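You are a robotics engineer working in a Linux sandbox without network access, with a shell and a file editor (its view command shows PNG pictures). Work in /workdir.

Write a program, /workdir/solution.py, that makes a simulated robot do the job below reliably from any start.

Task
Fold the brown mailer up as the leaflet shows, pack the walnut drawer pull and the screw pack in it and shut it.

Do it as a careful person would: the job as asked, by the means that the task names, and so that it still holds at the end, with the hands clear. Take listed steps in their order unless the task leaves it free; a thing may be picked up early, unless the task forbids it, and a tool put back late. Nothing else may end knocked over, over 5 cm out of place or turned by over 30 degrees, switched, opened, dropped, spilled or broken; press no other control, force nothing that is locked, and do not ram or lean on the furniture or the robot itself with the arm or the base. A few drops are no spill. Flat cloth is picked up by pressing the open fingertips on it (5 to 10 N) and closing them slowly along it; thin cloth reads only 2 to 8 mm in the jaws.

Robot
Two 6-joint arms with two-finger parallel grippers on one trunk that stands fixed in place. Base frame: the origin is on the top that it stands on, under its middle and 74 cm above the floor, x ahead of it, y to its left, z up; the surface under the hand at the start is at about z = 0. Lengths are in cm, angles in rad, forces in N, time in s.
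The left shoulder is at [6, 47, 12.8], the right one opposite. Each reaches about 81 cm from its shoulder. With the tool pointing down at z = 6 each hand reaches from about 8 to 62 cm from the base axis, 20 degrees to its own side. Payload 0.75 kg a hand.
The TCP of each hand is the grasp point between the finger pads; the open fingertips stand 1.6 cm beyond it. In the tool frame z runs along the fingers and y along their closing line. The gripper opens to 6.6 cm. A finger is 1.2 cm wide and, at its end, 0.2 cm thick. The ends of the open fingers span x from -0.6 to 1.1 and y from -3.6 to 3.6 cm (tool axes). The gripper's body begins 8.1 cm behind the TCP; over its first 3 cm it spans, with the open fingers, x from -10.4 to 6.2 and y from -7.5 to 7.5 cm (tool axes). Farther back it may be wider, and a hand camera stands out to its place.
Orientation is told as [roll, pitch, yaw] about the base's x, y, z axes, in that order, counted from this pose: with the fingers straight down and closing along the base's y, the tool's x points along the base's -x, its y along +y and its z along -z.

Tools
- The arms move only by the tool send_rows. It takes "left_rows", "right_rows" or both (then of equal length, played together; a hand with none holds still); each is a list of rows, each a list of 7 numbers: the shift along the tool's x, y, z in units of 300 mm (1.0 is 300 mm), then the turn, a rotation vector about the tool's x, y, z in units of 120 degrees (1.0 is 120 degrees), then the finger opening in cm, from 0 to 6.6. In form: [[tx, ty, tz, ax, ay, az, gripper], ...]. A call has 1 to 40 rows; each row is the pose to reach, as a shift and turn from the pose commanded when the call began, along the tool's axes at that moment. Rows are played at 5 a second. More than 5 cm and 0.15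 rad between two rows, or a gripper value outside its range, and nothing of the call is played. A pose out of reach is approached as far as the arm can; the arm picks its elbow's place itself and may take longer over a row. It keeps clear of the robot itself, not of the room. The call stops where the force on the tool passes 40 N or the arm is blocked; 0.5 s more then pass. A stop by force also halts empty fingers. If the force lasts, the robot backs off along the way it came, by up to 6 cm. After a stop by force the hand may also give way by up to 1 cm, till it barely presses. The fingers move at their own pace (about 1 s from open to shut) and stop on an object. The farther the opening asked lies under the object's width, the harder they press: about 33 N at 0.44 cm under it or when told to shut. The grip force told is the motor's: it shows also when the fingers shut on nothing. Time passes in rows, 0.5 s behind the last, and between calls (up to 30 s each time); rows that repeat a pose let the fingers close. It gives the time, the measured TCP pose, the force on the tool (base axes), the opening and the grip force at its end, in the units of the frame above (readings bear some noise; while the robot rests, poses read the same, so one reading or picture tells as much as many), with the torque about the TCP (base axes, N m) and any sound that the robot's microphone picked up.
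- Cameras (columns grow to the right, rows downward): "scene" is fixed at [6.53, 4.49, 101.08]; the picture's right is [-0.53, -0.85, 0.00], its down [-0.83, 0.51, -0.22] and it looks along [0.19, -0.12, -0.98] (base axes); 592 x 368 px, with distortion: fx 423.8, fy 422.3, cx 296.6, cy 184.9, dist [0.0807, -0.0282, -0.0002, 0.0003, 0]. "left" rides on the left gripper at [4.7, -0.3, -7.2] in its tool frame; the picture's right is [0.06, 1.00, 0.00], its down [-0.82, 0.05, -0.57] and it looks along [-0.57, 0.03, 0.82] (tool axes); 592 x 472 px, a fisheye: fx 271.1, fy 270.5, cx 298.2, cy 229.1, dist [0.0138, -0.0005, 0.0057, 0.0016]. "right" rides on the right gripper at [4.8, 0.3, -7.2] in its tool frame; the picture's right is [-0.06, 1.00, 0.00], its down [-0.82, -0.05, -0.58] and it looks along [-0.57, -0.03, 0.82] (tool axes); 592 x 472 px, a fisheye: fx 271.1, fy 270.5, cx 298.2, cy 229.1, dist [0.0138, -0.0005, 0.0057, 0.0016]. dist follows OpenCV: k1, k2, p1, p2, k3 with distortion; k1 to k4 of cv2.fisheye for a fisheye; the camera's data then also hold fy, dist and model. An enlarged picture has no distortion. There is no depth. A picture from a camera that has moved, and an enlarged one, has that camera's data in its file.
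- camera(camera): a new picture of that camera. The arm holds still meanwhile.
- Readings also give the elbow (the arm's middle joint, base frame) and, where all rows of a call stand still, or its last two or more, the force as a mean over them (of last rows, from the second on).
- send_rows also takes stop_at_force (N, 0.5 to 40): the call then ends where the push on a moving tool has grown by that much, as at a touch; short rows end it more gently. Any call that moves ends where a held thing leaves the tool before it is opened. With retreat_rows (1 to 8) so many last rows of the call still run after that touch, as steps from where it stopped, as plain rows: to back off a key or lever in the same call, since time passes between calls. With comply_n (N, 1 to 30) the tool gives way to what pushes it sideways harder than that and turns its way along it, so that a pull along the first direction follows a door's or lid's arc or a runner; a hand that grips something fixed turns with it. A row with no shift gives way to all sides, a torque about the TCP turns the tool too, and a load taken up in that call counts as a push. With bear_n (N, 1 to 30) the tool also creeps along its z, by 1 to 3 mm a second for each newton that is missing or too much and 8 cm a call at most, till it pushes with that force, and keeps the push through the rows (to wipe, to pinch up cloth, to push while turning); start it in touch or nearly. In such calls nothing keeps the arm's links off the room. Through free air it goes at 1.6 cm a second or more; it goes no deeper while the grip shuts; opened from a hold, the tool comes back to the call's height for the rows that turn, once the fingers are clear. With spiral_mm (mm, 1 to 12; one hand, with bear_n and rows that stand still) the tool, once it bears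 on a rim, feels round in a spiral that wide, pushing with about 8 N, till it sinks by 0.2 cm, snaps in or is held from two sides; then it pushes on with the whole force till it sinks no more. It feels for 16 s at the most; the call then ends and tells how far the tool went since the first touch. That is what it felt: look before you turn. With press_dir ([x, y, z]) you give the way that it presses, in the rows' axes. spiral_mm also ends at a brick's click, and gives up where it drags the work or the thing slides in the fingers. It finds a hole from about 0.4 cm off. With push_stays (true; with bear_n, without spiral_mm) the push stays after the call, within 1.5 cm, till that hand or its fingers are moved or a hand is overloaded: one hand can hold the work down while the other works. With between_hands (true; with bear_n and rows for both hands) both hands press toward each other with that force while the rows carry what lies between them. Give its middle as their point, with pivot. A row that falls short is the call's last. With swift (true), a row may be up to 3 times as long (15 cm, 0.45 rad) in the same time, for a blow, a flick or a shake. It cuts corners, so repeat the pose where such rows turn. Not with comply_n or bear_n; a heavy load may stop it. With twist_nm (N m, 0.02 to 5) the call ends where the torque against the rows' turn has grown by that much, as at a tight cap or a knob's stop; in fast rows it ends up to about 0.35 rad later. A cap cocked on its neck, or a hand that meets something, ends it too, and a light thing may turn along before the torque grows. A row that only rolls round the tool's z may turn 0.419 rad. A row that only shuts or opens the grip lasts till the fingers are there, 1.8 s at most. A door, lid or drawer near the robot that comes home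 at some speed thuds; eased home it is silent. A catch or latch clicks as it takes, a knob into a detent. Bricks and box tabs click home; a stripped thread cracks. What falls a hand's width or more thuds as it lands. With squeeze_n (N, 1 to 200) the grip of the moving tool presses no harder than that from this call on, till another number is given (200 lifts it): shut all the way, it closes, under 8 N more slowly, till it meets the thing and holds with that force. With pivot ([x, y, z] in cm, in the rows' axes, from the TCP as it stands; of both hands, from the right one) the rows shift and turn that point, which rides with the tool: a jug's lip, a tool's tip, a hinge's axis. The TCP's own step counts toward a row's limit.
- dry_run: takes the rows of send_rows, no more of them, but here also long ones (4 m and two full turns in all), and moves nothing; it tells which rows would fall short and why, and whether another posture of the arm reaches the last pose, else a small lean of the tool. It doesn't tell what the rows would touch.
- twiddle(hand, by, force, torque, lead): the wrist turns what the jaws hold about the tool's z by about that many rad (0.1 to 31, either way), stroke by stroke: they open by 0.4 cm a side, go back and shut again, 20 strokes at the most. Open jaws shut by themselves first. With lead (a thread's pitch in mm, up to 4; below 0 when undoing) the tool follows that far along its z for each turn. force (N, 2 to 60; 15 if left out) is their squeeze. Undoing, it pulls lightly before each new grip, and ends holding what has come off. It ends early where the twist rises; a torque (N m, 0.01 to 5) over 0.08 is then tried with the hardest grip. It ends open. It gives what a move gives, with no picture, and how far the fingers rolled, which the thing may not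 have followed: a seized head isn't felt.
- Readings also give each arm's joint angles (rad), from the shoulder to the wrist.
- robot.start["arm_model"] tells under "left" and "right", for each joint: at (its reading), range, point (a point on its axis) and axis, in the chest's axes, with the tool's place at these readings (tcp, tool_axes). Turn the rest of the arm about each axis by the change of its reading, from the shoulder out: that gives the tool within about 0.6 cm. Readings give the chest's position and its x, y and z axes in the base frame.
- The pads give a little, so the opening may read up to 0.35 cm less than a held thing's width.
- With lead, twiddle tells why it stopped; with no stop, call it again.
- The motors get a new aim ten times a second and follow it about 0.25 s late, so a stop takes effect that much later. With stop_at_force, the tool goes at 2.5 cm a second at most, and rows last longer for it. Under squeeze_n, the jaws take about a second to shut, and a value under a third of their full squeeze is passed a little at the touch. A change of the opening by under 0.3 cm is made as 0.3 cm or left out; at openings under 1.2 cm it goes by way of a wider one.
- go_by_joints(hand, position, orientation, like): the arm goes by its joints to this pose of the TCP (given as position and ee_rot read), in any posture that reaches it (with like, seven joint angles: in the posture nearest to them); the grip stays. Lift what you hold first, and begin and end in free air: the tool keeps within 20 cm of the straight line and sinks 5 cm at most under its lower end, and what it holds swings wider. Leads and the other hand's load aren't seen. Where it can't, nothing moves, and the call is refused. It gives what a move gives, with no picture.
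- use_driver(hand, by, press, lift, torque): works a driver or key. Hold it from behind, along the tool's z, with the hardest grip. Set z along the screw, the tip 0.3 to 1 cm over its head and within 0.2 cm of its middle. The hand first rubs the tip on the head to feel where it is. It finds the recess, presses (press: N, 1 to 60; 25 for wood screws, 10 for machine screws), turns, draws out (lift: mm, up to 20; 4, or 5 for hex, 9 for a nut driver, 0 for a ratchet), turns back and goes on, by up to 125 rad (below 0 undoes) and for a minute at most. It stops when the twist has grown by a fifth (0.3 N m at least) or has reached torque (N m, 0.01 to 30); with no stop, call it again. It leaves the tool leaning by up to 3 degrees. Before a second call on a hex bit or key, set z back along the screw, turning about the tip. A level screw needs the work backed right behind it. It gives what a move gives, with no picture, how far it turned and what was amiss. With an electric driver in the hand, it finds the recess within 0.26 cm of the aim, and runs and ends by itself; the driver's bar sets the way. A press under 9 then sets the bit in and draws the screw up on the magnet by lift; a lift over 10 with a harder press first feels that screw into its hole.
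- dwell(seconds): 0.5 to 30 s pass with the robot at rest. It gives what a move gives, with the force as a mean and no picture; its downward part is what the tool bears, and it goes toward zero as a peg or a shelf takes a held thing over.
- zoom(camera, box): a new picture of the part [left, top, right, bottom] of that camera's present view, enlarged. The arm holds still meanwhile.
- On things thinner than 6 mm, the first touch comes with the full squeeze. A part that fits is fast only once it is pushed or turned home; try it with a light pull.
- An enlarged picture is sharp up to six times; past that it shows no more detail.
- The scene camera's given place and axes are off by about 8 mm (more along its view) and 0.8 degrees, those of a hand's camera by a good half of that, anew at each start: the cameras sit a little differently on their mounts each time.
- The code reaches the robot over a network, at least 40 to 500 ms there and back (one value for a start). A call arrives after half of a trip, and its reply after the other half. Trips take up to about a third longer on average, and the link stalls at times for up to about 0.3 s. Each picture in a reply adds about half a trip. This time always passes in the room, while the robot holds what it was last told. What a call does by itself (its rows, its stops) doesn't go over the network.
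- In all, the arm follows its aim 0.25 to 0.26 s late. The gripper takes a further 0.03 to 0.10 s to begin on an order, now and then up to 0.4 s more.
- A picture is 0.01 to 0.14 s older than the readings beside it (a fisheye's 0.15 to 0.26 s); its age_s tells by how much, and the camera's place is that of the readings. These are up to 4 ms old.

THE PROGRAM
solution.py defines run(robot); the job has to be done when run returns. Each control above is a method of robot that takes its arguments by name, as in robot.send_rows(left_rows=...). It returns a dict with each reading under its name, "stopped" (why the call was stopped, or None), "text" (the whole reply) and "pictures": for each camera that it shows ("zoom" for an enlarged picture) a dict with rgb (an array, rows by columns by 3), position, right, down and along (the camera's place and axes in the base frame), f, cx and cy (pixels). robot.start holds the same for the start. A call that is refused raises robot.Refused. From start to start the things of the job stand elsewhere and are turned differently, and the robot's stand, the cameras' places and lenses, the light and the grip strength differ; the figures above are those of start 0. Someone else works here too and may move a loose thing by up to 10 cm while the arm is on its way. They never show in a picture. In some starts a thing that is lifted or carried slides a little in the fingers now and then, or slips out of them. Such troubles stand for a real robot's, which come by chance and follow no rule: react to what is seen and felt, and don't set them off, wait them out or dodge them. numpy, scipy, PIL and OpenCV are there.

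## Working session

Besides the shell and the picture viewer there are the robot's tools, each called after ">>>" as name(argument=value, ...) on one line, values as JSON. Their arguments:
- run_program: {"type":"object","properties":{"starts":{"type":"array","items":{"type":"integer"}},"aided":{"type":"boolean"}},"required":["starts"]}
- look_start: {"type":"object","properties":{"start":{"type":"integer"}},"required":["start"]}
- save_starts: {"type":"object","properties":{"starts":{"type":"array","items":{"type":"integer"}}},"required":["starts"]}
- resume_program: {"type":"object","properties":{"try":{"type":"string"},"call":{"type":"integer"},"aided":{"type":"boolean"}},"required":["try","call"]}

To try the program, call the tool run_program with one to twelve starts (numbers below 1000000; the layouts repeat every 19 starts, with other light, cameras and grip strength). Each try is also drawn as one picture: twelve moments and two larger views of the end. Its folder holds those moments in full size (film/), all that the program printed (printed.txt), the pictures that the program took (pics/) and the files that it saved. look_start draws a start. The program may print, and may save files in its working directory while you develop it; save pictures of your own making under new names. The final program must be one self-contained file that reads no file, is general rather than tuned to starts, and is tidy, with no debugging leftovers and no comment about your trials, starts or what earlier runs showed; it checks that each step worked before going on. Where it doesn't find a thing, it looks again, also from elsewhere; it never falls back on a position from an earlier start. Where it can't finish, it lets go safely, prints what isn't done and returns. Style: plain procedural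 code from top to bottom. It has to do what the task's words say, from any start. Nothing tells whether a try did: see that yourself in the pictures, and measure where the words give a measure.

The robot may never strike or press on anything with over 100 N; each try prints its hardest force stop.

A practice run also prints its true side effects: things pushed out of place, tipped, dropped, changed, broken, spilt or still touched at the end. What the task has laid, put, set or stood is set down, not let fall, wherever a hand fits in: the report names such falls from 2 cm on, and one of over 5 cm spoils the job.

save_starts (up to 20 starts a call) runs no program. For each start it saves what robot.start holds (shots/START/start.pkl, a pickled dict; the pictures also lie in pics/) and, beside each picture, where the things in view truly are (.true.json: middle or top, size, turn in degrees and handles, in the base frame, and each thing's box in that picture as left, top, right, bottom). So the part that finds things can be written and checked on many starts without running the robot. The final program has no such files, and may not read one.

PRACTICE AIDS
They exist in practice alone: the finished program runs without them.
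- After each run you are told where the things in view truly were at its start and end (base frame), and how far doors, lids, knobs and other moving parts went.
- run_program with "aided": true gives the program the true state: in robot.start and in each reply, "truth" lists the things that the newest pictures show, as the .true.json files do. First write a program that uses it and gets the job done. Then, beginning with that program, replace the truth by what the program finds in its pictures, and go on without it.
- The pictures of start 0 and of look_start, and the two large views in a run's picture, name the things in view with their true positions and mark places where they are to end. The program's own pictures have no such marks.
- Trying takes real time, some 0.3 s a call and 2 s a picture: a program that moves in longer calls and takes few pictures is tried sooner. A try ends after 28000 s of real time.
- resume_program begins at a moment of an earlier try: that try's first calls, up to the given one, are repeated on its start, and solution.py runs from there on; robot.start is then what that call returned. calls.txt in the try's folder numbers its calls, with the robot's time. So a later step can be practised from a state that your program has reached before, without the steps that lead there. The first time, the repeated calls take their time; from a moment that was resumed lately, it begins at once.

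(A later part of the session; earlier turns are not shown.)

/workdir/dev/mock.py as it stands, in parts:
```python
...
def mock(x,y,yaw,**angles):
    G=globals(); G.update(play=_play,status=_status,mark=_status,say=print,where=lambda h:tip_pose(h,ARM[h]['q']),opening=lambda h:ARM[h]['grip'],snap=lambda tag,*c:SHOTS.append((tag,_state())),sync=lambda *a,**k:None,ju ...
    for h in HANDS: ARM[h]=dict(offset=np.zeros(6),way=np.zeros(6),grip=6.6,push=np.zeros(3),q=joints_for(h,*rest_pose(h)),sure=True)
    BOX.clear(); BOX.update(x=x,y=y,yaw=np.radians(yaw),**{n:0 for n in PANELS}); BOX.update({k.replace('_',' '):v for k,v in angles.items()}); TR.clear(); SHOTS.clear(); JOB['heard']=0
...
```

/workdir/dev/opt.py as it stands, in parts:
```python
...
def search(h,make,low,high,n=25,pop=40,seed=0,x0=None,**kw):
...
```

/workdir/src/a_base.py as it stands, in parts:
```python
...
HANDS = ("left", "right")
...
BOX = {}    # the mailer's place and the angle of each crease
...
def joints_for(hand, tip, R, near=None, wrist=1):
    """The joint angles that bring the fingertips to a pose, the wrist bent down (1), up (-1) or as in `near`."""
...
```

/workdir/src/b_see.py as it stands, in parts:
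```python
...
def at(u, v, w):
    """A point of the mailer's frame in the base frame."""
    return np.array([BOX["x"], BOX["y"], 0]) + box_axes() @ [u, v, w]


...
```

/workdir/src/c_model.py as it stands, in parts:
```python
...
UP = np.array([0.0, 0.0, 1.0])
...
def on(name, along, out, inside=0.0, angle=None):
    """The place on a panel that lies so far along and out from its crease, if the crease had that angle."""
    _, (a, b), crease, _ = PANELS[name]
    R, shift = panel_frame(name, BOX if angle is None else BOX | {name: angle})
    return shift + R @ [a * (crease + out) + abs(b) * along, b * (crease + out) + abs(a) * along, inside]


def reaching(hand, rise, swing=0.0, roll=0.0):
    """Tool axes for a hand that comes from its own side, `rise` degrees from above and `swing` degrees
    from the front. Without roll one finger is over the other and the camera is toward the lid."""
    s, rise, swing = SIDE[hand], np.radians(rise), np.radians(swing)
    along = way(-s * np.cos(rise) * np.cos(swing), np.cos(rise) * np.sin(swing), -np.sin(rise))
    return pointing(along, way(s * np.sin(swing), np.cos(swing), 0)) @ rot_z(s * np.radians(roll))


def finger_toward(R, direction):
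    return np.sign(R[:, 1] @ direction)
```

```bash
cd /workdir && cat > tmp/o.py <<'EOF'
exec(open('/workdir/dev/opt.py').read())
mock(18,0,-90)
L,Rr=HANDS
W='front wall'
other=(joints_for(L,at(-6.5,2.5,.5),reaching(L,65,-20,90)),4)
for roll in(0,180):
    def mk(u,e0,s0,e2,s2,r2):
        R0=reaching(Rr,e0,s0,roll); f=finger_toward(R0,-UP); K=np.array([[e0,s0,roll],[e2,s2,roll+r2]])
        P=[(at(u,-11.4,.15),R0,3,f,{}),(on(W,u,5.6,0,40),R0,3,f,{W:40})]
        return P+[(on(W,u,4.6,-0.2-0.4*np.sin(np.radians(a)),a),reaching(Rr,*[np.interp(a,(60,155),k) for k in K.T]),3,f,{W:a}) for a in(60,90,112,135,155)]
    print(roll); search(Rr,mk,(4,45,30,30,-20,-60),(7.5,75,90,85,90,60),n=15,other=other)
W='back wall'; BOX['front wall']=92
def mk(e0,s0,e1,s1,r1,e2,s2,r2,e3,s3,r3):
    R0=reaching(Rr,e0,s0,180); f=finger_toward(R0,-UP); K=np.array([[e0-6,s0,180],[e1,s1,r1],[e2,s2,r2],[e3,s3,r3]])
    P=[(at(13.5,16.3,.15),R0,6.6,f,{})]
    return P+[(on(W,7.3,r,-0.2-0.5*np.sin(np.radians(a)),a),reaching(Rr,*[np.interp(a,(12,50,95,155),k) for k in K.T]),6.6,f,{W:a,'right lid wing':np.interp(a,(12,60),(28,12))}) for a,r in((12,11),(30,9),(50,6),(70,4.6),(90,4.6),(112,4.6),(135,4.6),(155,4.6))]
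search(Rr,mk,(32,-20,10,-40,100,10,-40,80,20,-40,80),(36,20,35,10,200,40,10,200,60,10,200),n=30)
EOF
time python3 tmp/o.py
```

```text
0
best [  7.5  45.   30.1  36.7  34.7 -42.3] -0.48
   [-1.62  0.51  0.65] tab=0.9 pole=0.6
   [-1.42  0.48  0.37] q5=1.8 pole=0.5
   [-1.45  0.44  0.35] q5=1.4 pole=0.2 fin/fw=0.4
   [-1.55  0.45  0.2 ] q5=1.5 pole=0.8
   [-1.7   0.45  0.16] q5=1.5 pole=1.3
   [-1.9   0.48  0.18] q5=1.8 pole=1.8
   [-2.08  0.54  0.22] tab=1.3 body/riw=1.6
180
best [  7.5  45.   35.2  36.9  41.1 -42. ] -0.28
   [ 1.63 -0.57  0.63] tab=0.9 pole=0.6
   [ 1.79 -0.55  0.38] pole=0.6
   [ 1.76 -0.52  0.37] pole=0.8 fin/fw=0.3
   [ 1.69 -0.53  0.19] pole=1.3
   [ 1.58 -0.54  0.12] pole=1.7
   [ 1.43 -0.55  0.1 ] 
   [ 1.28 -0.6   0.11] 
best [ 34.   -2.4  14.7 -37.7 125.   20.8 -28.4 196.3  60.  -40.  177.3] -0.53
   [ 1.54  0.82 -0.76] tab=0.4 ftab=2.0 leaf=0.4
   [ 1.69  0.81 -0.76] tab=1.4 leaf=1.3 fin/rlw=0.0
   [ 1.52  1.1  -1.25] 
   [ 1.37  1.4  -1.86] tab=1.7 body/rlw=0.9 step=1.9
   [ 1.43  1.29 -1.28] tab=1.4 body/rlw=0.9 fin/rlw=0.8
   [ 1.47  1.19 -0.67] body/rlw=1.7 fin/l=1.8 step=2.0
   [ 1.29  1.03 -0.43] 
   [ 0.97  0.91 -0.25] 
   [ 0.66  0.87 -0.09] 
real	0m20.586s
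user	0m17.360s
sys	0m0.266s
```

```bash
cd /workdir; ls; ls src dev; wc -l src/* dev/*; cat src/a_base.py
```

```text
__pycache__
dev
mk
pics
runs
see
shots
solution.py
src
start0
tmp
dev:
__pycache__
e.py
harness.py
lib.py
mock.py
mot.py
off.py
opt.py
vis0.py

src:
a_base.py
b_see.py
c_model.py
d_fold.py
    256 src/a_base.py
    258 src/b_see.py
     58 src/c_model.py
     56 src/d_fold.py
      0 dev/__pycache__
     25 dev/e.py
     54 dev/harness.py
     84 dev/lib.py
     79 dev/mock.py
     39 dev/mot.py
     11 dev/off.py
     67 dev/opt.py
     33 dev/vis0.py
   1020 total
"""Fold the brown mailer, pack the drawer pull and the screw pack in it, and shut it.

Lengths are in cm. The mailer's frame has its origin on the table under the middle of its
floor: u runs along its length to the right, v from the front wall to the lid, w upward.
"""
import cv2
import numpy as np
from scipy.optimize import least_squares
from scipy.spatial.transform import Rotation

HANDS = ("left", "right")
SIDE = {"left": -1, "right": 1}
OTHER = {"left": "right", "right": "left"}

JOB = {}    # the robot, its last reading and what is known of the room
ARM = {}    # for each hand: where it is meant to be, what it was told, its calibration
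BOX = {}    # the mailer's place and the angle of each crease


# ---------------------------------------------------------------- geometry

def unit(v):
    v = np.asarray(v, float)
    return v / np.linalg.norm(v, axis=-1, keepdims=True)


def rot_x(a):
    c, s = np.cos(a), np.sin(a)
    return np.array([[1, 0, 0], [0, c, -s], [0, s, c]])


def rot_y(a):
    c, s = np.cos(a), np.sin(a)
    return np.array([[c, 0, s], [0, 1, 0], [-s, 0, c]])


def rot_z(a):
    c, s = np.cos(a), np.sin(a)
    return np.array([[c, -s, 0], [s, c, 0], [0, 0, 1]])


def turn(vector):
    return cv2.Rodrigues(np.array(vector, float))[0]


def turn_vector(matrix):
    return Rotation.from_matrix(matrix).as_rotvec()


def wrap(angle):
    return (angle + np.pi) % (2 * np.pi) - np.pi


# ---------------------------------------------------------------- the arms

SHOULDER = {"left": np.array([6.0, 47.0, 12.8]), "right": np.array([6.0, -47.0, 12.8])}
JOINT_SIGN = {"left": np.array([-1, 1, 1, -1, 1, -1]), "right": np.ones(6)}
JOINT_LOW = np.array([-2.9, -1.7, 0.32, -2.9, -1.75, -2.9])
JOINT_HIGH = np.array([2.9, 1.15, 3.0, 2.9, 2.1, 2.9])
UPPER_ARM, FOREARM, HAND_LENGTH, ELBOW_KINK = 30.585, 30.0, 19.97, 0.196
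FLANGE_TO_TOOL = np.array([[0, 0, 1], [0, 1, 0], [-1, 0, 0.0]])
TOOL_DOWN = np.diag([-1.0, 1.0, -1.0])
TIP = np.array([0.25, 0.0, 1.6])                       # between the fingertips, tool axes
OPEN = 6.6
SAG = np.array([0, 2.55, 2.05, 12, 6, 20]) * 1e-3      # rad that a joint gives for each N m
DRAG = np.array([2.3, 2.3, 2.3, 1.0, 2.0, 3.5]) * 1e-3  # rad that an unloaded joint trails
STIFFNESS = np.array([45, 265, 235, 80, 120, 30])       # N m for each rad


def links(hand, q):
    """The TCP's pose, and a point and the axis of each joint."""
    waist = rot_z(q[0])
    upper = waist @ rot_y(q[1] + ELBOW_KINK - np.pi / 2)
    fore = upper @ rot_y(q[2] - ELBOW_KINK) @ rot_x(q[3])
    flange = fore @ rot_y(q[4]) @ rot_x(q[5])
    elbow = SHOULDER[hand] + upper[:, 0] * UPPER_ARM
    wrist = elbow + fore[:, 0] * FOREARM
    points = np.array([SHOULDER[hand], SHOULDER[hand], elbow, wrist, wrist, wrist])
    axes = np.array([[0, 0, 1], waist[:, 1], waist[:, 1], fore[:, 0], fore[:, 1], flange[:, 0]])
    return wrist + flange[:, 0] * HAND_LENGTH, flange @ FLANGE_TO_TOOL, points, axes


def tip_pose(hand, q):
    tcp, R = links(hand, q)[:2]
    return tcp + R @ TIP, R


def joints_for(hand, tip, R, near=None, wrist=1):
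    """The joint angles that bring the fingertips to a pose, the wrist bent down (1), up (-1) or as in `near`."""
    w = tip - R @ TIP - R[:, 2] * HAND_LENGTH - SHOULDER[hand]
    waist = np.arctan2(w[1], w[0])
    bend = np.arccos(np.clip((w @ w - UPPER_ARM ** 2 - FOREARM ** 2) / (2 * UPPER_ARM * FOREARM), -1, 1))
    rise = np.arctan2(w[2], np.hypot(w[0], w[1]))
    rise += np.arctan2(FOREARM * np.sin(bend), UPPER_ARM + FOREARM * np.cos(bend))
    M = (rot_z(waist) @ rot_y(bend - rise)).T @ R @ FLANGE_TO_TOOL.T
    a, b, c = np.arctan2(M[1, 0], -M[2, 0]), np.arccos(np.clip(M[0, 0], -1, 1)), np.arctan2(M[0, 1], M[0, 2])
    arm = [waist, np.pi / 2 - ELBOW_KINK - rise, bend + ELBOW_KINK]
    both = np.array([arm + [a, b, c], arm + [wrap(a + np.pi), -b, wrap(c + np.pi)]])
    return both[int(wrist < 0) if near is None else np.argmin(np.abs(both - near).sum(1))]


def weight_torques(hand, q):
    _, R, points, axes = links(hand, q)
    masses = ((0.8, (points[1] + points[2]) / 2, 2), (0.9, (points[2] + points[3]) / 2, 3),
              (0.85, points[3] + R @ [-1.0, 0, 10], 6))
    torques = np.zeros(6)
    for mass, middle, n in masses:
        lever = middle - points[:n]
        torques[:n] += 0.0981 * mass * (lever[:, 0] * axes[:n, 1] - lever[:, 1] * axes[:n, 0])
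    return torques


def lead_for(hand, q, push):
    """How far the motors must be told beyond q for the fingertips to push with that force."""
    tcp, R, points, axes = links(hand, q)
    return np.cross(axes, tcp + R @ TIP - points) @ push / 100 / STIFFNESS


def command_for(hand, q, way, lead=0.0):
    """What the motors must be told for the joints to come to rest at q, moving in the sense `way`."""
    give = SAG * weight_torques(hand, q) - lead
    return q - ARM[hand]["offset"] - give + way * (DRAG + 0.62 * np.abs(give))


def read_joints(hand):
    reading = JOB["reading"]
    near = np.array(reading[hand + "_joint angles"])[[0, 1, 3, 4, 5, 6]] * JOINT_SIGN[hand]
    if abs(near[4]) < 0.3:
        return near
    R = Rotation.from_euler("xyz", reading[hand + "_ee_rot"]).as_matrix() @ TOOL_DOWN
    return joints_for(hand, reading[hand + "_position"] + R @ TIP, R, near)


def where(hand):
    """The fingertips' true pose."""
    return tip_pose(hand, read_joints(hand) + ARM[hand]["offset"])


def opening(hand):
    return JOB["reading"][hand + "_gripper_width"]


def take_reading(reply):
    JOB["reading"] = reply
    JOB["heard"] += reply["text"].count("click")


def adopt_pose(hand):
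    """Carry on from where the arm is, after a call that ended elsewhere than planned."""
    arm = ARM[hand]
    arm["q"] = read_joints(hand) + arm["offset"]
    arm.update(told=links(hand, command_for(hand, arm["q"], np.zeros(6)))[:2], push=np.zeros(3), sure=False)


def jump(hand, q):
    """Go by the joints through free air. This also makes the commanded pose exactly known."""
    arm = ARM[hand]
    way = np.clip((q - arm["q"]) / 0.01, -1, 1)
    command = command_for(hand, q, way)
    tcp, R = links(hand, command)[:2]
    reply = JOB["robot"].go_by_joints(
        hand=hand, position=tcp.tolist(), like=np.insert(command * JOINT_SIGN[hand], 2, 0).tolist(),
        orientation=Rotation.from_matrix(R @ TOOL_DOWN).as_euler("xyz").tolist())
    take_reading(reply)
    arm.update(q=q, way=way, told=(tcp, R), sure=True)
    if reply["stopped"]:
        adopt_pose(hand)


def play(tracks):
    """Send equally long lists of (joints, opening, push), one entry a row. False if they were cut short."""
    for first in range(0, len(next(iter(tracks.values()))), 40):
        rows = {}
        for hand, track in tracks.items():
            arm = ARM[hand]
            tcp0, R0 = arm["told"]
            rows[hand + "_rows"] = []
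            for q, grip, push in track[first:first + 40]:
                lead = lead_for(hand, q, push)
                change = q + lead - arm["q"] - lead_for(hand, arm["q"], arm["push"])
                way = np.clip(arm["way"] + change / 0.002, -1, 1)
                tcp, R = links(hand, command_for(hand, q, way, lead))[:2]
                arm.update(q=q, way=way, grip=grip, push=push, told=(tcp, R))
                row = np.r_[R0.T @ (tcp - tcp0) / 30, turn_vector(R0.T @ R) / np.radians(120), round(grip, 3)]
                rows[hand + "_rows"].append(row.tolist())
        reply = JOB["robot"].send_rows(**rows)
        take_reading(reply)
        if reply["stopped"] or "out of reach" in reply["text"]:
            for hand in tracks:
                adopt_pose(hand)
            return False
    return True


def to(hand, tip=None, R=None, grip=None, finger=0, speed=8.0, wrist=0, wait=0, push=(0, 0, 0)):
    """A way point for `move`. A pose or grip left out stays; speed is in cm/s, wait in rows, push in N.

    With finger = 1 or -1, `tip` is the place for the fingertip on that side of the tool's y.
    With wrist = 1 or -1 the arm goes by its joints to that posture, else the hand goes straight.
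    """
    return {hand: dict(tip=tip, R=R, grip=grip, finger=finger, speed=speed, wrist=wrist, wait=wait,
                       push=np.array(push, float))}


def leg(hand, state, goal):
    """The joints on the way to one way point, the opening there, and the rows that it needs."""
    q0, grip0, push0 = state
    p0, R0 = tip_pose(hand, q0)
    grip = grip0 if goal["grip"] is None else float(np.clip(goal["grip"], 0, OPEN))
    R1 = R0 if goal["R"] is None else goal["R"]
    p1 = p0 if goal["tip"] is None else goal["tip"] - goal["finger"] * grip / 2 * R1[:, 1]
    if goal["wrist"]:
        qs = np.linspace(q0, joints_for(hand, p1, R1, wrist=goal["wrist"]), 13)
    else:
        spin, qs = turn_vector(R1 @ R0.T), [q0]
        for t in np.linspace(0, 1, 13)[1:]:
            qs.append(joints_for(hand, p0 + t * (p1 - p0), turn(t * spin) @ R0, qs[-1]))
        qs = np.array(qs)
    poses = [tip_pose(hand, q) for q in qs]
    shift = max(np.linalg.norm(b[0] - a[0]) for a, b in zip(poses, poses[1:]))
    swing = max(np.linalg.norm(b[1] - a[1]) / np.sqrt(2) for a, b in zip(poses, poses[1:]))
    rows = 12 * max(5 * shift / goal["speed"], swing / 0.11, np.abs(np.diff(qs, axis=0)).max() / 0.2)
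    rows = max(rows, abs(grip - grip0) / 1.3, 12 * swing / 0.11 + np.linalg.norm(goal["push"] - push0) / 8, 1)
    return qs, grip, int(np.ceil(rows - 1e-6))


def move(*points):
    """Pass through way points; two joined with | are reached together."""
    hands = [h for h in HANDS if any(h in point for point in points)]
    tracks = {h: [(ARM[h]["q"], ARM[h]["grip"], ARM[h]["push"])] for h in hands}
    for point in points:
        legs = {h: leg(h, tracks[h][-1], goal) for h, goal in point.items()}
        n = max(rows for _, _, rows in legs.values())
        shares = np.minimum(np.arange(1, n + max(goal["wait"] for goal in point.values()) + 1) / n, 1)
        for h in hands:
            state = _, grip0, push0 = tracks[h][-1]
            for t in shares:
                if h in point:
                    q = np.array([np.interp(12 * t, np.arange(13), j) for j in legs[h][0].T])
                    state = q, (1 - t) * grip0 + t * legs[h][1], (1 - t) * push0 + t * point[h]["push"]
                tracks[h].append(state)
    return play({h: track[1:] for h, track in tracks.items()})


def pointing(along, camera_side=None, closing=None):
    """Tool axes with the fingers along a direction and the camera, or the closing line, toward another."""
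    z = unit(along)
    y = unit(np.cross(z, camera_side) if closing is None else closing - z * np.dot(closing, z))
    return np.column_stack([np.cross(y, z), y, z])


def rest_pose(hand):
    s = SIDE[hand]
    return np.array([31.0, -s * 40.0, 22.0]), pointing([0, 0, -1], [-1, -s * 0.6, 0])

wc: dev/__pycache__: Is a directory
```

```bash
cd /workdir; cat src/b_see.py src/c_model.py src/d_fold.py
```

```text
# ---------------------------------------------------------------- cameras

def project(camera, points):
    q = (points - camera["position"]) @ camera["axes"].T
    model, k = camera.get("model"), camera.get("dist")
    if model == "fisheye":
        r = np.hypot(q[..., 0], q[..., 1]) + 1e-9
        t = np.arctan2(r, q[..., 2])
        scale = t * (1 + k[0] * t ** 2 + k[1] * t ** 4 + k[2] * t ** 6 + k[3] * t ** 8) / r
    else:
        scale = 1 / np.maximum(q[..., 2], 1e-3)
        if model == "radial":
            r2 = np.minimum((q[..., 0] ** 2 + q[..., 1] ** 2) * scale ** 2, 1.5)
            scale = scale * (1 + k[0] * r2 + k[1] * r2 ** 2 + k[4] * r2 ** 3)
    return np.stack([camera["cx"] + camera["f"] * scale * q[..., 0],
                     camera["cy"] + camera.get("fy", camera["f"]) * scale * q[..., 1]], -1)


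def rays(camera, pixels):
    xy = (np.asarray(pixels, float) - [camera["cx"], camera["cy"]]) / [camera["f"], camera.get("fy", camera["f"])]
    model, k = camera.get("model"), camera.get("dist")
    t = d = np.linalg.norm(xy, axis=-1, keepdims=True) + 1e-9
    for _ in range(8):
        if model == "fisheye":
            t = d / (1 + k[0] * t ** 2 + k[1] * t ** 4 + k[2] * t ** 6 + k[3] * t ** 8)
        elif model == "radial":
            t = d / (1 + k[0] * t ** 2 + k[1] * t ** 4 + k[4] * t ** 6)
    if model != "fisheye":
        t = np.arctan(t)
    return np.concatenate([xy / d * np.sin(t), np.cos(t)], -1) @ camera["axes"]


def sample(image, pixels):
    pixels = np.clip(pixels, -5, 5000).astype(np.float32)
    return cv2.remap(image, pixels[..., 0], pixels[..., 1], cv2.INTER_LINEAR, borderValue=0)


def shifted(camera, change):
    """The camera moved by change[:3] and turned by change[3:], in base axes."""
    return dict(camera, position=camera["position"] + change[:3], axes=camera["axes"] @ turn(change[3:6]).T)


def mounted(camera, offset, mount):
    """A hand camera's true place, given the errors of its arm's joints and of its mount."""
    tcp, R = links(camera["name"], camera["joints"] + offset)[:2]
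    place, axes = camera["on_tool"]
    return dict(camera, position=tcp + R @ (place + mount[:3]), axes=axes @ turn(mount[3:]).T @ R.T)


def develop(name, picture):
    """Add a picture's true camera place, its brightness and its colour measures."""
    camera = dict(picture, name=name, position=np.array(picture["position"], float),
                  axes=np.array([picture["right"], picture["down"], picture["along"]]))
    rgb = cv2.GaussianBlur(picture["rgb"].astype(np.float32), (0, 0), 0.7) + 3
    camera["light"] = rgb.mean(2) - 3
    camera["warm"] = np.log(rgb[..., 0] / rgb[..., 2])
    camera["red"] = np.log(rgb[..., 0] / rgb[..., 1])
    if name == "scene":
        return shifted(camera, JOB["scene_error"])
    camera["joints"] = read_joints(name)
    tcp, R = links(name, camera["joints"])[:2]
    camera["on_tool"] = ARM[name].setdefault("on_tool", (R.T @ (camera["position"] - tcp), camera["axes"] @ R))
    return mounted(camera, ARM[name]["offset"], ARM[name]["mount"])


def look(name):
    return develop(name, JOB["robot"].camera(camera=name)["pictures"][name])


def look_closely(points):
    """An enlarged scene picture that holds these points."""
    camera = shifted(JOB["scene"], JOB["scene_error"])
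    pixels, size = project(camera, points), camera["rgb"].shape[1::-1]
    low = np.clip(pixels.min(0) - 12, 0, np.subtract(size, 40))
    high = np.clip(pixels.max(0) + 12, low + 40, size)
    reply = JOB["robot"].zoom(camera="scene", box=[int(x) for x in (*low, *high)])
    return develop("scene", reply["pictures"]["zoom"])


# ---------------------------------------------------------------- the flat blank

CARD = 0.3
HALF_OUTLINE = [
    (0, 25.1), (5.6, 25.1), (6.4, 24.94), (7.15, 24.42), (7.55, 23.78), (7.7, 23.0), (7.7, 20.45), (8.22, 20.42),
    (8.25, 19.78), (12.55, 18.2), (12.55, 14.95), (11.65, 13.4), (10.6, 12.03), (9.65, 11.23), (8.95, 10.88),
    (8.3, 10.75), (8.3, 10.5), (9.0, 10.48), (9.05, 10.22), (11.2, 10.07), (13.66, 8.63), (13.66, 5.88),
    (13.28, 5.49), (13.28, 5.28), (14.6, 5.28), (14.65, 4.88), (20.3, 4.54), (20.3, 1.03), (20.6, 0.8),
    (20.6, 0.3), (20.6, -0.2), (20.6, -0.7), (20.3, -1.03), (20.3, -4.54), (14.65, -4.88), (14.6, -5.28),
    (13.28, -5.28), (13.28, -5.49), (13.66, -5.88), (13.66, -8.63), (11.2, -10.07), (9.05, -10.22),
    (9.0, -10.42), (1.1, -10.42), (0.93, -9.85), (0.57, -9.48), (0, -9.32)]
OUTLINE = np.array(HALF_OUTLINE + [(-u, v) for u, v in HALF_OUTLINE[-2:0:-1]])


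def box_axes():
    return rot_z(BOX["yaw"])


def at(u, v, w):
    """A point of the mailer's frame in the base frame."""
    return np.array([BOX["x"], BOX["y"], 0]) + box_axes() @ [u, v, w]


def blank_corners():
    return np.array([at(u, v, 0) for u, v in OUTLINE])


def find_blank(cameras):
    """Match the blank's shape to the card-coloured part of the table. Gives how much of it was seen."""
    step, reach = 0.5, 64
    x, y = np.meshgrid(np.arange(-35, 85, step), np.arange(-65, 65, step))
    table = np.stack([x, y, np.full_like(x, CARD)], -1)
    evidence = np.zeros(x.shape, np.float32)
    for camera in cameras:
        pixels = project(camera, table)
        seen, warm = sample(camera["light"], pixels) > 75, sample(camera["warm"], pixels)
        if seen.any():
            warm -= np.clip(np.percentile(warm[seen], 25), -0.2, 0.2)
            evidence += seen * np.where(np.abs(warm - 0.53) < 0.13, 1.0, -1.0 * (warm < 0.2))
    evidence = np.clip(evidence, -1, 1)
    best = -np.inf
    for yaw in np.radians(np.arange(-180, 180, 3)):
        shape = np.zeros((2 * reach + 1,) * 2, np.float32)
        cv2.fillPoly(shape, [np.round(OUTLINE @ rot_z(yaw)[:2, :2].T / step + reach).astype(np.int32)], 1)
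        pattern = 2 * shape - cv2.dilate(shape, np.ones((9, 9), np.uint8))
        _, score, _, (col, row) = cv2.minMaxLoc(cv2.matchTemplate(evidence, pattern, cv2.TM_CCORR))
        if score / np.abs(pattern).sum() > best:
            best = score / np.abs(pattern).sum()
            BOX.update(x=x[0, col + reach], y=y[row + reach, 0], yaw=yaw)
    return best


def outline_samples():
    points, normals = [], []
    for a, b in zip(OUTLINE, np.roll(OUTLINE, -1, 0)):
        n = int(np.linalg.norm(b - a) / 0.4)
        for k in range(n if n > 1 else 0):
            points.append([*(a + (b - a) * (k + 0.5) / n), CARD])
            normals.append(unit([a[1] - b[1], b[0] - a[0], 0]))
    return np.array(points), np.array(normals)


def find_outline(camera, reach):
    """Where the blank's edge shows, within `reach` pixels of where it is expected."""
    local, normals = outline_samples()
    points, normals = at(0, 0, 0) + local @ box_axes().T, normals @ box_axes().T
    facing = np.sum((camera["position"] - points) * normals, 1) > 0
    local[facing, 2] = points[facing, 2] = CARD / 2
    pixels = project(camera, points)
    along = project(camera, points + 0.02 * np.cross(normals, [0, 0, 1])) - pixels
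    out = unit(along[:, ::-1] * [-1, 1] + 1e-12)
    out *= np.sign(np.sum(out * (project(camera, points + 0.02 * normals) - pixels), 1))[:, None]
    steps = np.arange(-reach - 3, reach + 3.01, 0.5)
    lines = pixels[:, None] + steps[:, None] * out[:, None]
    warm, light = sample(camera["warm"], lines), sample(camera["light"], lines)
    drop = (warm[:, 2:-10] - warm[:, 10:-2]) * (np.minimum(light[:, :-12], light[:, 12:]) > 60)
    best = drop.argmax(1)
    peak = np.clip(warm[:, 5:-7] - warm[:, 7:-5], 0, None) ** 2 * (np.abs(np.arange(drop.shape[1]) - best[:, None]) <= 4)
    found = pixels + ((peak @ steps[6:-6]) / (peak.sum(1) + 1e-9))[:, None] * out
    good = (drop.max(1) > 0.22) & (best > 0) & (best < drop.shape[1] - 1)
    return local[good], found[good], out[good]


def outline_misses(camera, edge, place):
    local, found, out = edge
    points = local @ rot_z(place[2]).T + [place[0], place[1], 0]
    return np.sum((project(camera, points) - found) * out, 1)


def trace_outline(camera, reaches):
    """Follow the blank's edge in a picture whose camera is only roughly known. None if it doesn't fit."""
    place, change = (BOX["x"], BOX["y"], BOX["yaw"]), np.zeros(6)
    for reach in reaches:
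        edge = find_outline(shifted(camera, change), reach)
        if len(edge[0]) < 60:
            return None
        firm = 1 + reach / 4
        change = least_squares(
            lambda c: np.r_[outline_misses(shifted(camera, c), edge, place), 0.3 * firm * c[:3], 10 * firm * c[3:]],
            change, loss="soft_l1" if reach > 10 else "cauchy", f_scale=max(0.5, reach / 10), max_nfev=30).x
    close = np.abs(outline_misses(shifted(camera, change), edge, place)) < 0.8
    return tuple(part[close] for part in edge) if close.mean() > 0.75 else None


def calibrate(views):
    """Solve for the blank's place and the errors of joints and cameras, from pictures of its edge."""
    spread = np.r_[5, 5, 0.2, [1.0] * 3, [0.015] * 3, 2 * [0.015, 0.01, 0.01, 0.04, 0.04, 0.05, 0.4, 0.4, 0.4, 0.01, 0.01, 0.01]]
    start = np.r_[BOX["x"], BOX["y"], BOX["yaw"], np.zeros(30)]
    first = {"left": 9, "right": 21}

    def misses(z):
        x, out = start + z * spread, [z]
        for camera, edge, weight in views:
            if camera["name"] == "scene":
                camera = shifted(camera, x[3:9])
            else:
                k = first[camera["name"]]
                camera = mounted(camera, x[k:k + 6], x[k + 6:k + 12])
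            out.append(weight @ outline_misses(camera, edge, x[:3]))
        return np.concatenate(out)

    x = start + least_squares(misses, np.zeros(33), loss="soft_l1", f_scale=2.0, max_nfev=25).x * spread
    BOX.update(x=x[0], y=x[1], yaw=x[2])
    JOB["scene_error"] = x[3:9]
    for hand, k in first.items():
        ARM[hand].update(offset=x[k:k + 6], mount=x[k + 6:k + 12], q=ARM[hand]["q"] + x[k:k + 6] - ARM[hand]["offset"])
    return np.sqrt(np.mean(misses((x - start) / spread)[33:] ** 2))


def view_weight(camera, edge):
    """Turns a view's misses into six numbers of unit spread, allowing for the play in the arm."""
    play_of = np.array([0.06] * 3 + [0.002] * 3) * (0.2 if camera["name"] == "scene" else 1)
    place = (BOX["x"], BOX["y"], BOX["yaw"])
    here = outline_misses(camera, edge, place)
    slopes = np.array([outline_misses(shifted(camera, d), edge, place) - here for d in np.diag(play_of)])
    _, strength, directions = np.linalg.svd(slopes, full_matrices=False)
    return directions / np.sqrt(strength ** 2 + 0.6 ** 2)[:, None]


def survey():
    """Find the blank, then show it to every camera from several sides to calibrate them and the arms."""
    if find_blank([look("scene")] + JOB["first_views"]) < 0.3:
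        return False
    JOB["first_views"] = []
    middle = at(0, 5, 0)
    middle[0] = np.clip(middle[0], 19, 30)
    cameras = [look_closely(blank_corners())]
    for out, up, lean_in, lean_ahead, roll in ((15, 13, 0.1, 0.0, 0.0), (13, 10, 0.3, -0.4, 1.1), (9, 9, 0.65, 0.0, 0.2),
                                               (13, 12, 0.3, 0.3, -1.1), (14, 8, 0.2, -0.35, -0.4)):
        point = {}
        for hand, s in SIDE.items():
            R = pointing([lean_ahead, s * lean_in, -1], [0, -s, 0]) @ rot_z(s * roll)
            point |= to(hand, middle + [0, -s * out, up], R, 6.6, speed=18, wrist=1, wait=1)
        move(point)
        cameras += [look(hand) for hand in HANDS]
    views = []
    for camera in cameras:
        edge = trace_outline(camera, (32, 24, 16, 10, 6, 4, 4))
        if edge is not None:
            views.append((camera, edge, view_weight(camera, edge)))
    names = [camera["name"] for camera, _, _ in views]
    if min(names.count(hand) for hand in HANDS) < 3 or "scene" not in names:
        return False
    return calibrate(views) < 2.5


def begin(robot):
    JOB.update(robot=robot, reading=robot.start, heard=0, scene_error=np.zeros(6))
    for hand in HANDS:
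        ARM[hand] = dict(offset=np.zeros(6), mount=np.zeros(6), way=np.zeros(6), grip=6.6)
        adopt_pose(hand)
    JOB["scene"] = develop("scene", robot.start["pictures"]["scene"])
    JOB["first_views"] = [develop(hand, robot.start["pictures"][hand]) for hand in HANDS]
    move(to("left", *rest_pose("left"), speed=18) | to("right", *rest_pose("right"), speed=18))
    for hand in HANDS:
        tip, R = rest_pose(hand)
        jump(hand, joints_for(hand, tip + [-1, 0, 1], R))


# ---------------------------------------------------------------- the mailer's panels

UP = np.array([0.0, 0.0, 1.0])

# name: (the panel that it hangs on, the way out from its crease, the crease's distance, its outline when flat)
PANELS = {
    "floor": (None, (0, 0), 0, [(-9.32, -5.15), (9.32, -5.15), (9.32, 5.15), (-9.32, 5.15)]),
    "front wall": ("floor", (0, -1), 5.15, [(-9, -5.15), (-9, -10.42), (-1.1, -10.42), (-0.78, -9.64), (0, -9.32),
                                            (0.78, -9.64), (1.1, -10.42), (9, -10.42), (9, -5.15)]),
    "back wall": ("floor", (0, 1), 5.15, [(9, 5.15), (9, 10.45), (-9, 10.45), (-9, 5.15)]),
    "lid": ("back wall", (0, 1), 10.45, [(8.22, 10.45), (8.22, 20.41), (-8.22, 20.41), (-8.22, 10.45)]),
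    "tuck flap": ("lid", (0, 1), 20.41, [(7.7, 20.41), (7.7, 23), (7.15, 24.42), (5.6, 25.1),
                                         (-5.6, 25.1), (-7.15, 24.42), (-7.7, 23), (-7.7, 20.41)])}
for side, s in SIDE.items():
    for name, parent, crease, outline in (
            ("front ear", "front wall", 9.0, [(9, -10.22), (11.2, -10.07), (13.66, -8.63), (13.66, -5.88), (13.28, -5.49), (9, -5.49)]),
            ("back ear", "back wall", 9.0, [(9, 5.49), (13.28, 5.49), (13.66, 5.88), (13.66, 8.63), (11.2, 10.07), (9, 10.22)]),
            ("lid wing", "lid", 8.22, [(8.22, 10.75), (9.65, 11.23), (10.6, 12.03), (12.55, 14.95), (12.55, 18.2), (8.22, 19.78)]),
            ("outer wall", "floor", 9.32, [(9.32, -5.28), (14.63, -5.28), (14.63, 5.28), (9.32, 5.28)]),
            ("wall top", side + " outer wall", 14.63, [(14.63, -4.88), (15.31, -4.84), (15.31, 4.84), (14.63, 4.88)]),
            ("inner wall", side + " wall top", 15.31, [(15.31, -4.84), (20.3, -4.54), (20.3, 4.54), (15.31, 4.84)])):
        PANELS[f"{side} {name}"] = (parent, (s, 0), crease, [(s * u, v) for u, v in outline[::s]])


def way(u, v, w):
    """A direction of the mailer's frame in the base frame."""
    return box_axes() @ np.array([u, v, w], float)


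def panel_frame(name, state):
    """The turn and shift that take points (u, v, height over the card's middle) of a flat panel to their place."""
    parent, (a, b), crease, _ = PANELS[name]
    if parent is None:
        return rot_z(state["yaw"]), np.array([state["x"], state["y"], CARD / 2])
    R, shift = panel_frame(parent, state)
    fold, hinge = turn(np.radians(state.get(name, 0)) * np.array([b, -a, 0])), crease * np.array([a, b, 0])
    return R @ fold, shift + R @ (hinge - fold @ hinge)


def on(name, along, out, inside=0.0, angle=None):
    """The place on a panel that lies so far along and out from its crease, if the crease had that angle."""
    _, (a, b), crease, _ = PANELS[name]
    R, shift = panel_frame(name, BOX if angle is None else BOX | {name: angle})
    return shift + R @ [a * (crease + out) + abs(b) * along, b * (crease + out) + abs(a) * along, inside]


def reaching(hand, rise, swing=0.0, roll=0.0):
    """Tool axes for a hand that comes from its own side, `rise` degrees from above and `swing` degrees
    from the front. Without roll one finger is over the other and the camera is toward the lid."""
    s, rise, swing = SIDE[hand], np.radians(rise), np.radians(swing)
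    along = way(-s * np.cos(rise) * np.cos(swing), np.cos(rise) * np.sin(swing), -np.sin(rise))
    return pointing(along, way(s * np.sin(swing), np.cos(swing), 0)) @ rot_z(s * np.radians(roll))


def finger_toward(R, direction):
    return np.sign(R[:, 1] @ direction)


# ---------------------------------------------------------------- folding

WORK_PLACE = np.array([18.0, 0.0, -np.pi / 2])


def slide_box(goal):
    """Press on the card with both hands and carry it toward a place, by a limited turn."""
    start = np.array([BOX["x"], BOX["y"], BOX["yaw"]])
    change = np.r_[goal[:2] - start[:2], np.clip(wrap(goal[2] - start[2]), -0.9, 0.9)]
    spots = {h: box_axes().T @ rot_z(-change[2] / 2) @ [0, -s * 8.5, 0] + [0, 2, 0] for h, s in SIDE.items()}

    begin_at = {h: at(*spots[h]) for h in HANDS}

    def both(height, force=0, **how):
        point = {}
        for hand, s in SIDE.items():
            tip = at(*spots[hand])
            ahead = (tip - begin_at[hand]) / max(np.linalg.norm(tip - begin_at[hand]), 0.5)
            point |= to(hand, tip + height * UP, pointing([0, s * 0.45, -1], [0, -s, 0]), 0,
                        push=force * (0.55 * ahead - UP), **how)
        return point

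    path = [both(6, speed=18, wrist=1), both(0.5, speed=6), both(0.5, 6)]
    for t in np.linspace(0, 1, 5)[1:]:
        BOX.update(zip(("x", "y", "yaw"), start + t * change))
        path.append(both(0.5, 6, speed=5))
    return move(*path, both(0.5, 6, wait=1), both(0.5, 4), both(0.5, 2), both(0.5), both(0.9, speed=1), both(5))


def hold(hand, u, v, rise, swing, grip=6.0):
    """Way points that pin the card to the table with both fingertips."""
    R = reaching(hand, rise, swing, 90)
    return [to(hand, at(u, v, 3), R, grip, speed=15, wrist=1), to(hand, at(u, v, CARD + 0.5 * np.cos(np.radians(rise))), speed=5), to(hand, push=-16 * UP)]


def lift_off(hand, height=3.0):
    tip = tip_pose(hand, ARM[hand]["q"])[0]
    return [to(hand), to(hand, tip + 0.6 * UP, speed=2), to(hand, tip + height * UP)]


def pry(hand, name, along, length, R, top, wrist=-1):
    """Push the lower fingertip against a flat panel's edge and lift it, so that it stays off the table."""
    f = finger_toward(R, -UP)

    def edge(r, angle, force=0, **how):
        inward = on(name, along, 0, 0, angle) - on(name, along, 1, 0, angle)
        return to(hand, on(name, along, length + r, 0, angle), finger=f, push=force * inward, **how)

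    move(to(hand, on(name, along, length + 1.2, 2.5, 0), R, OPEN, f, speed=15, wrist=wrist), edge(0.9, 0, speed=4),
         edge(-0.3, 0, 3, speed=2))
    status('in')
    move(*[edge(-0.4, angle, 3, speed=3) for angle in np.linspace(0, top, 7)[1:]])
    status('up'); snap('pried', hand)
    move(edge(0, top), edge(1.5, top - 10))
```

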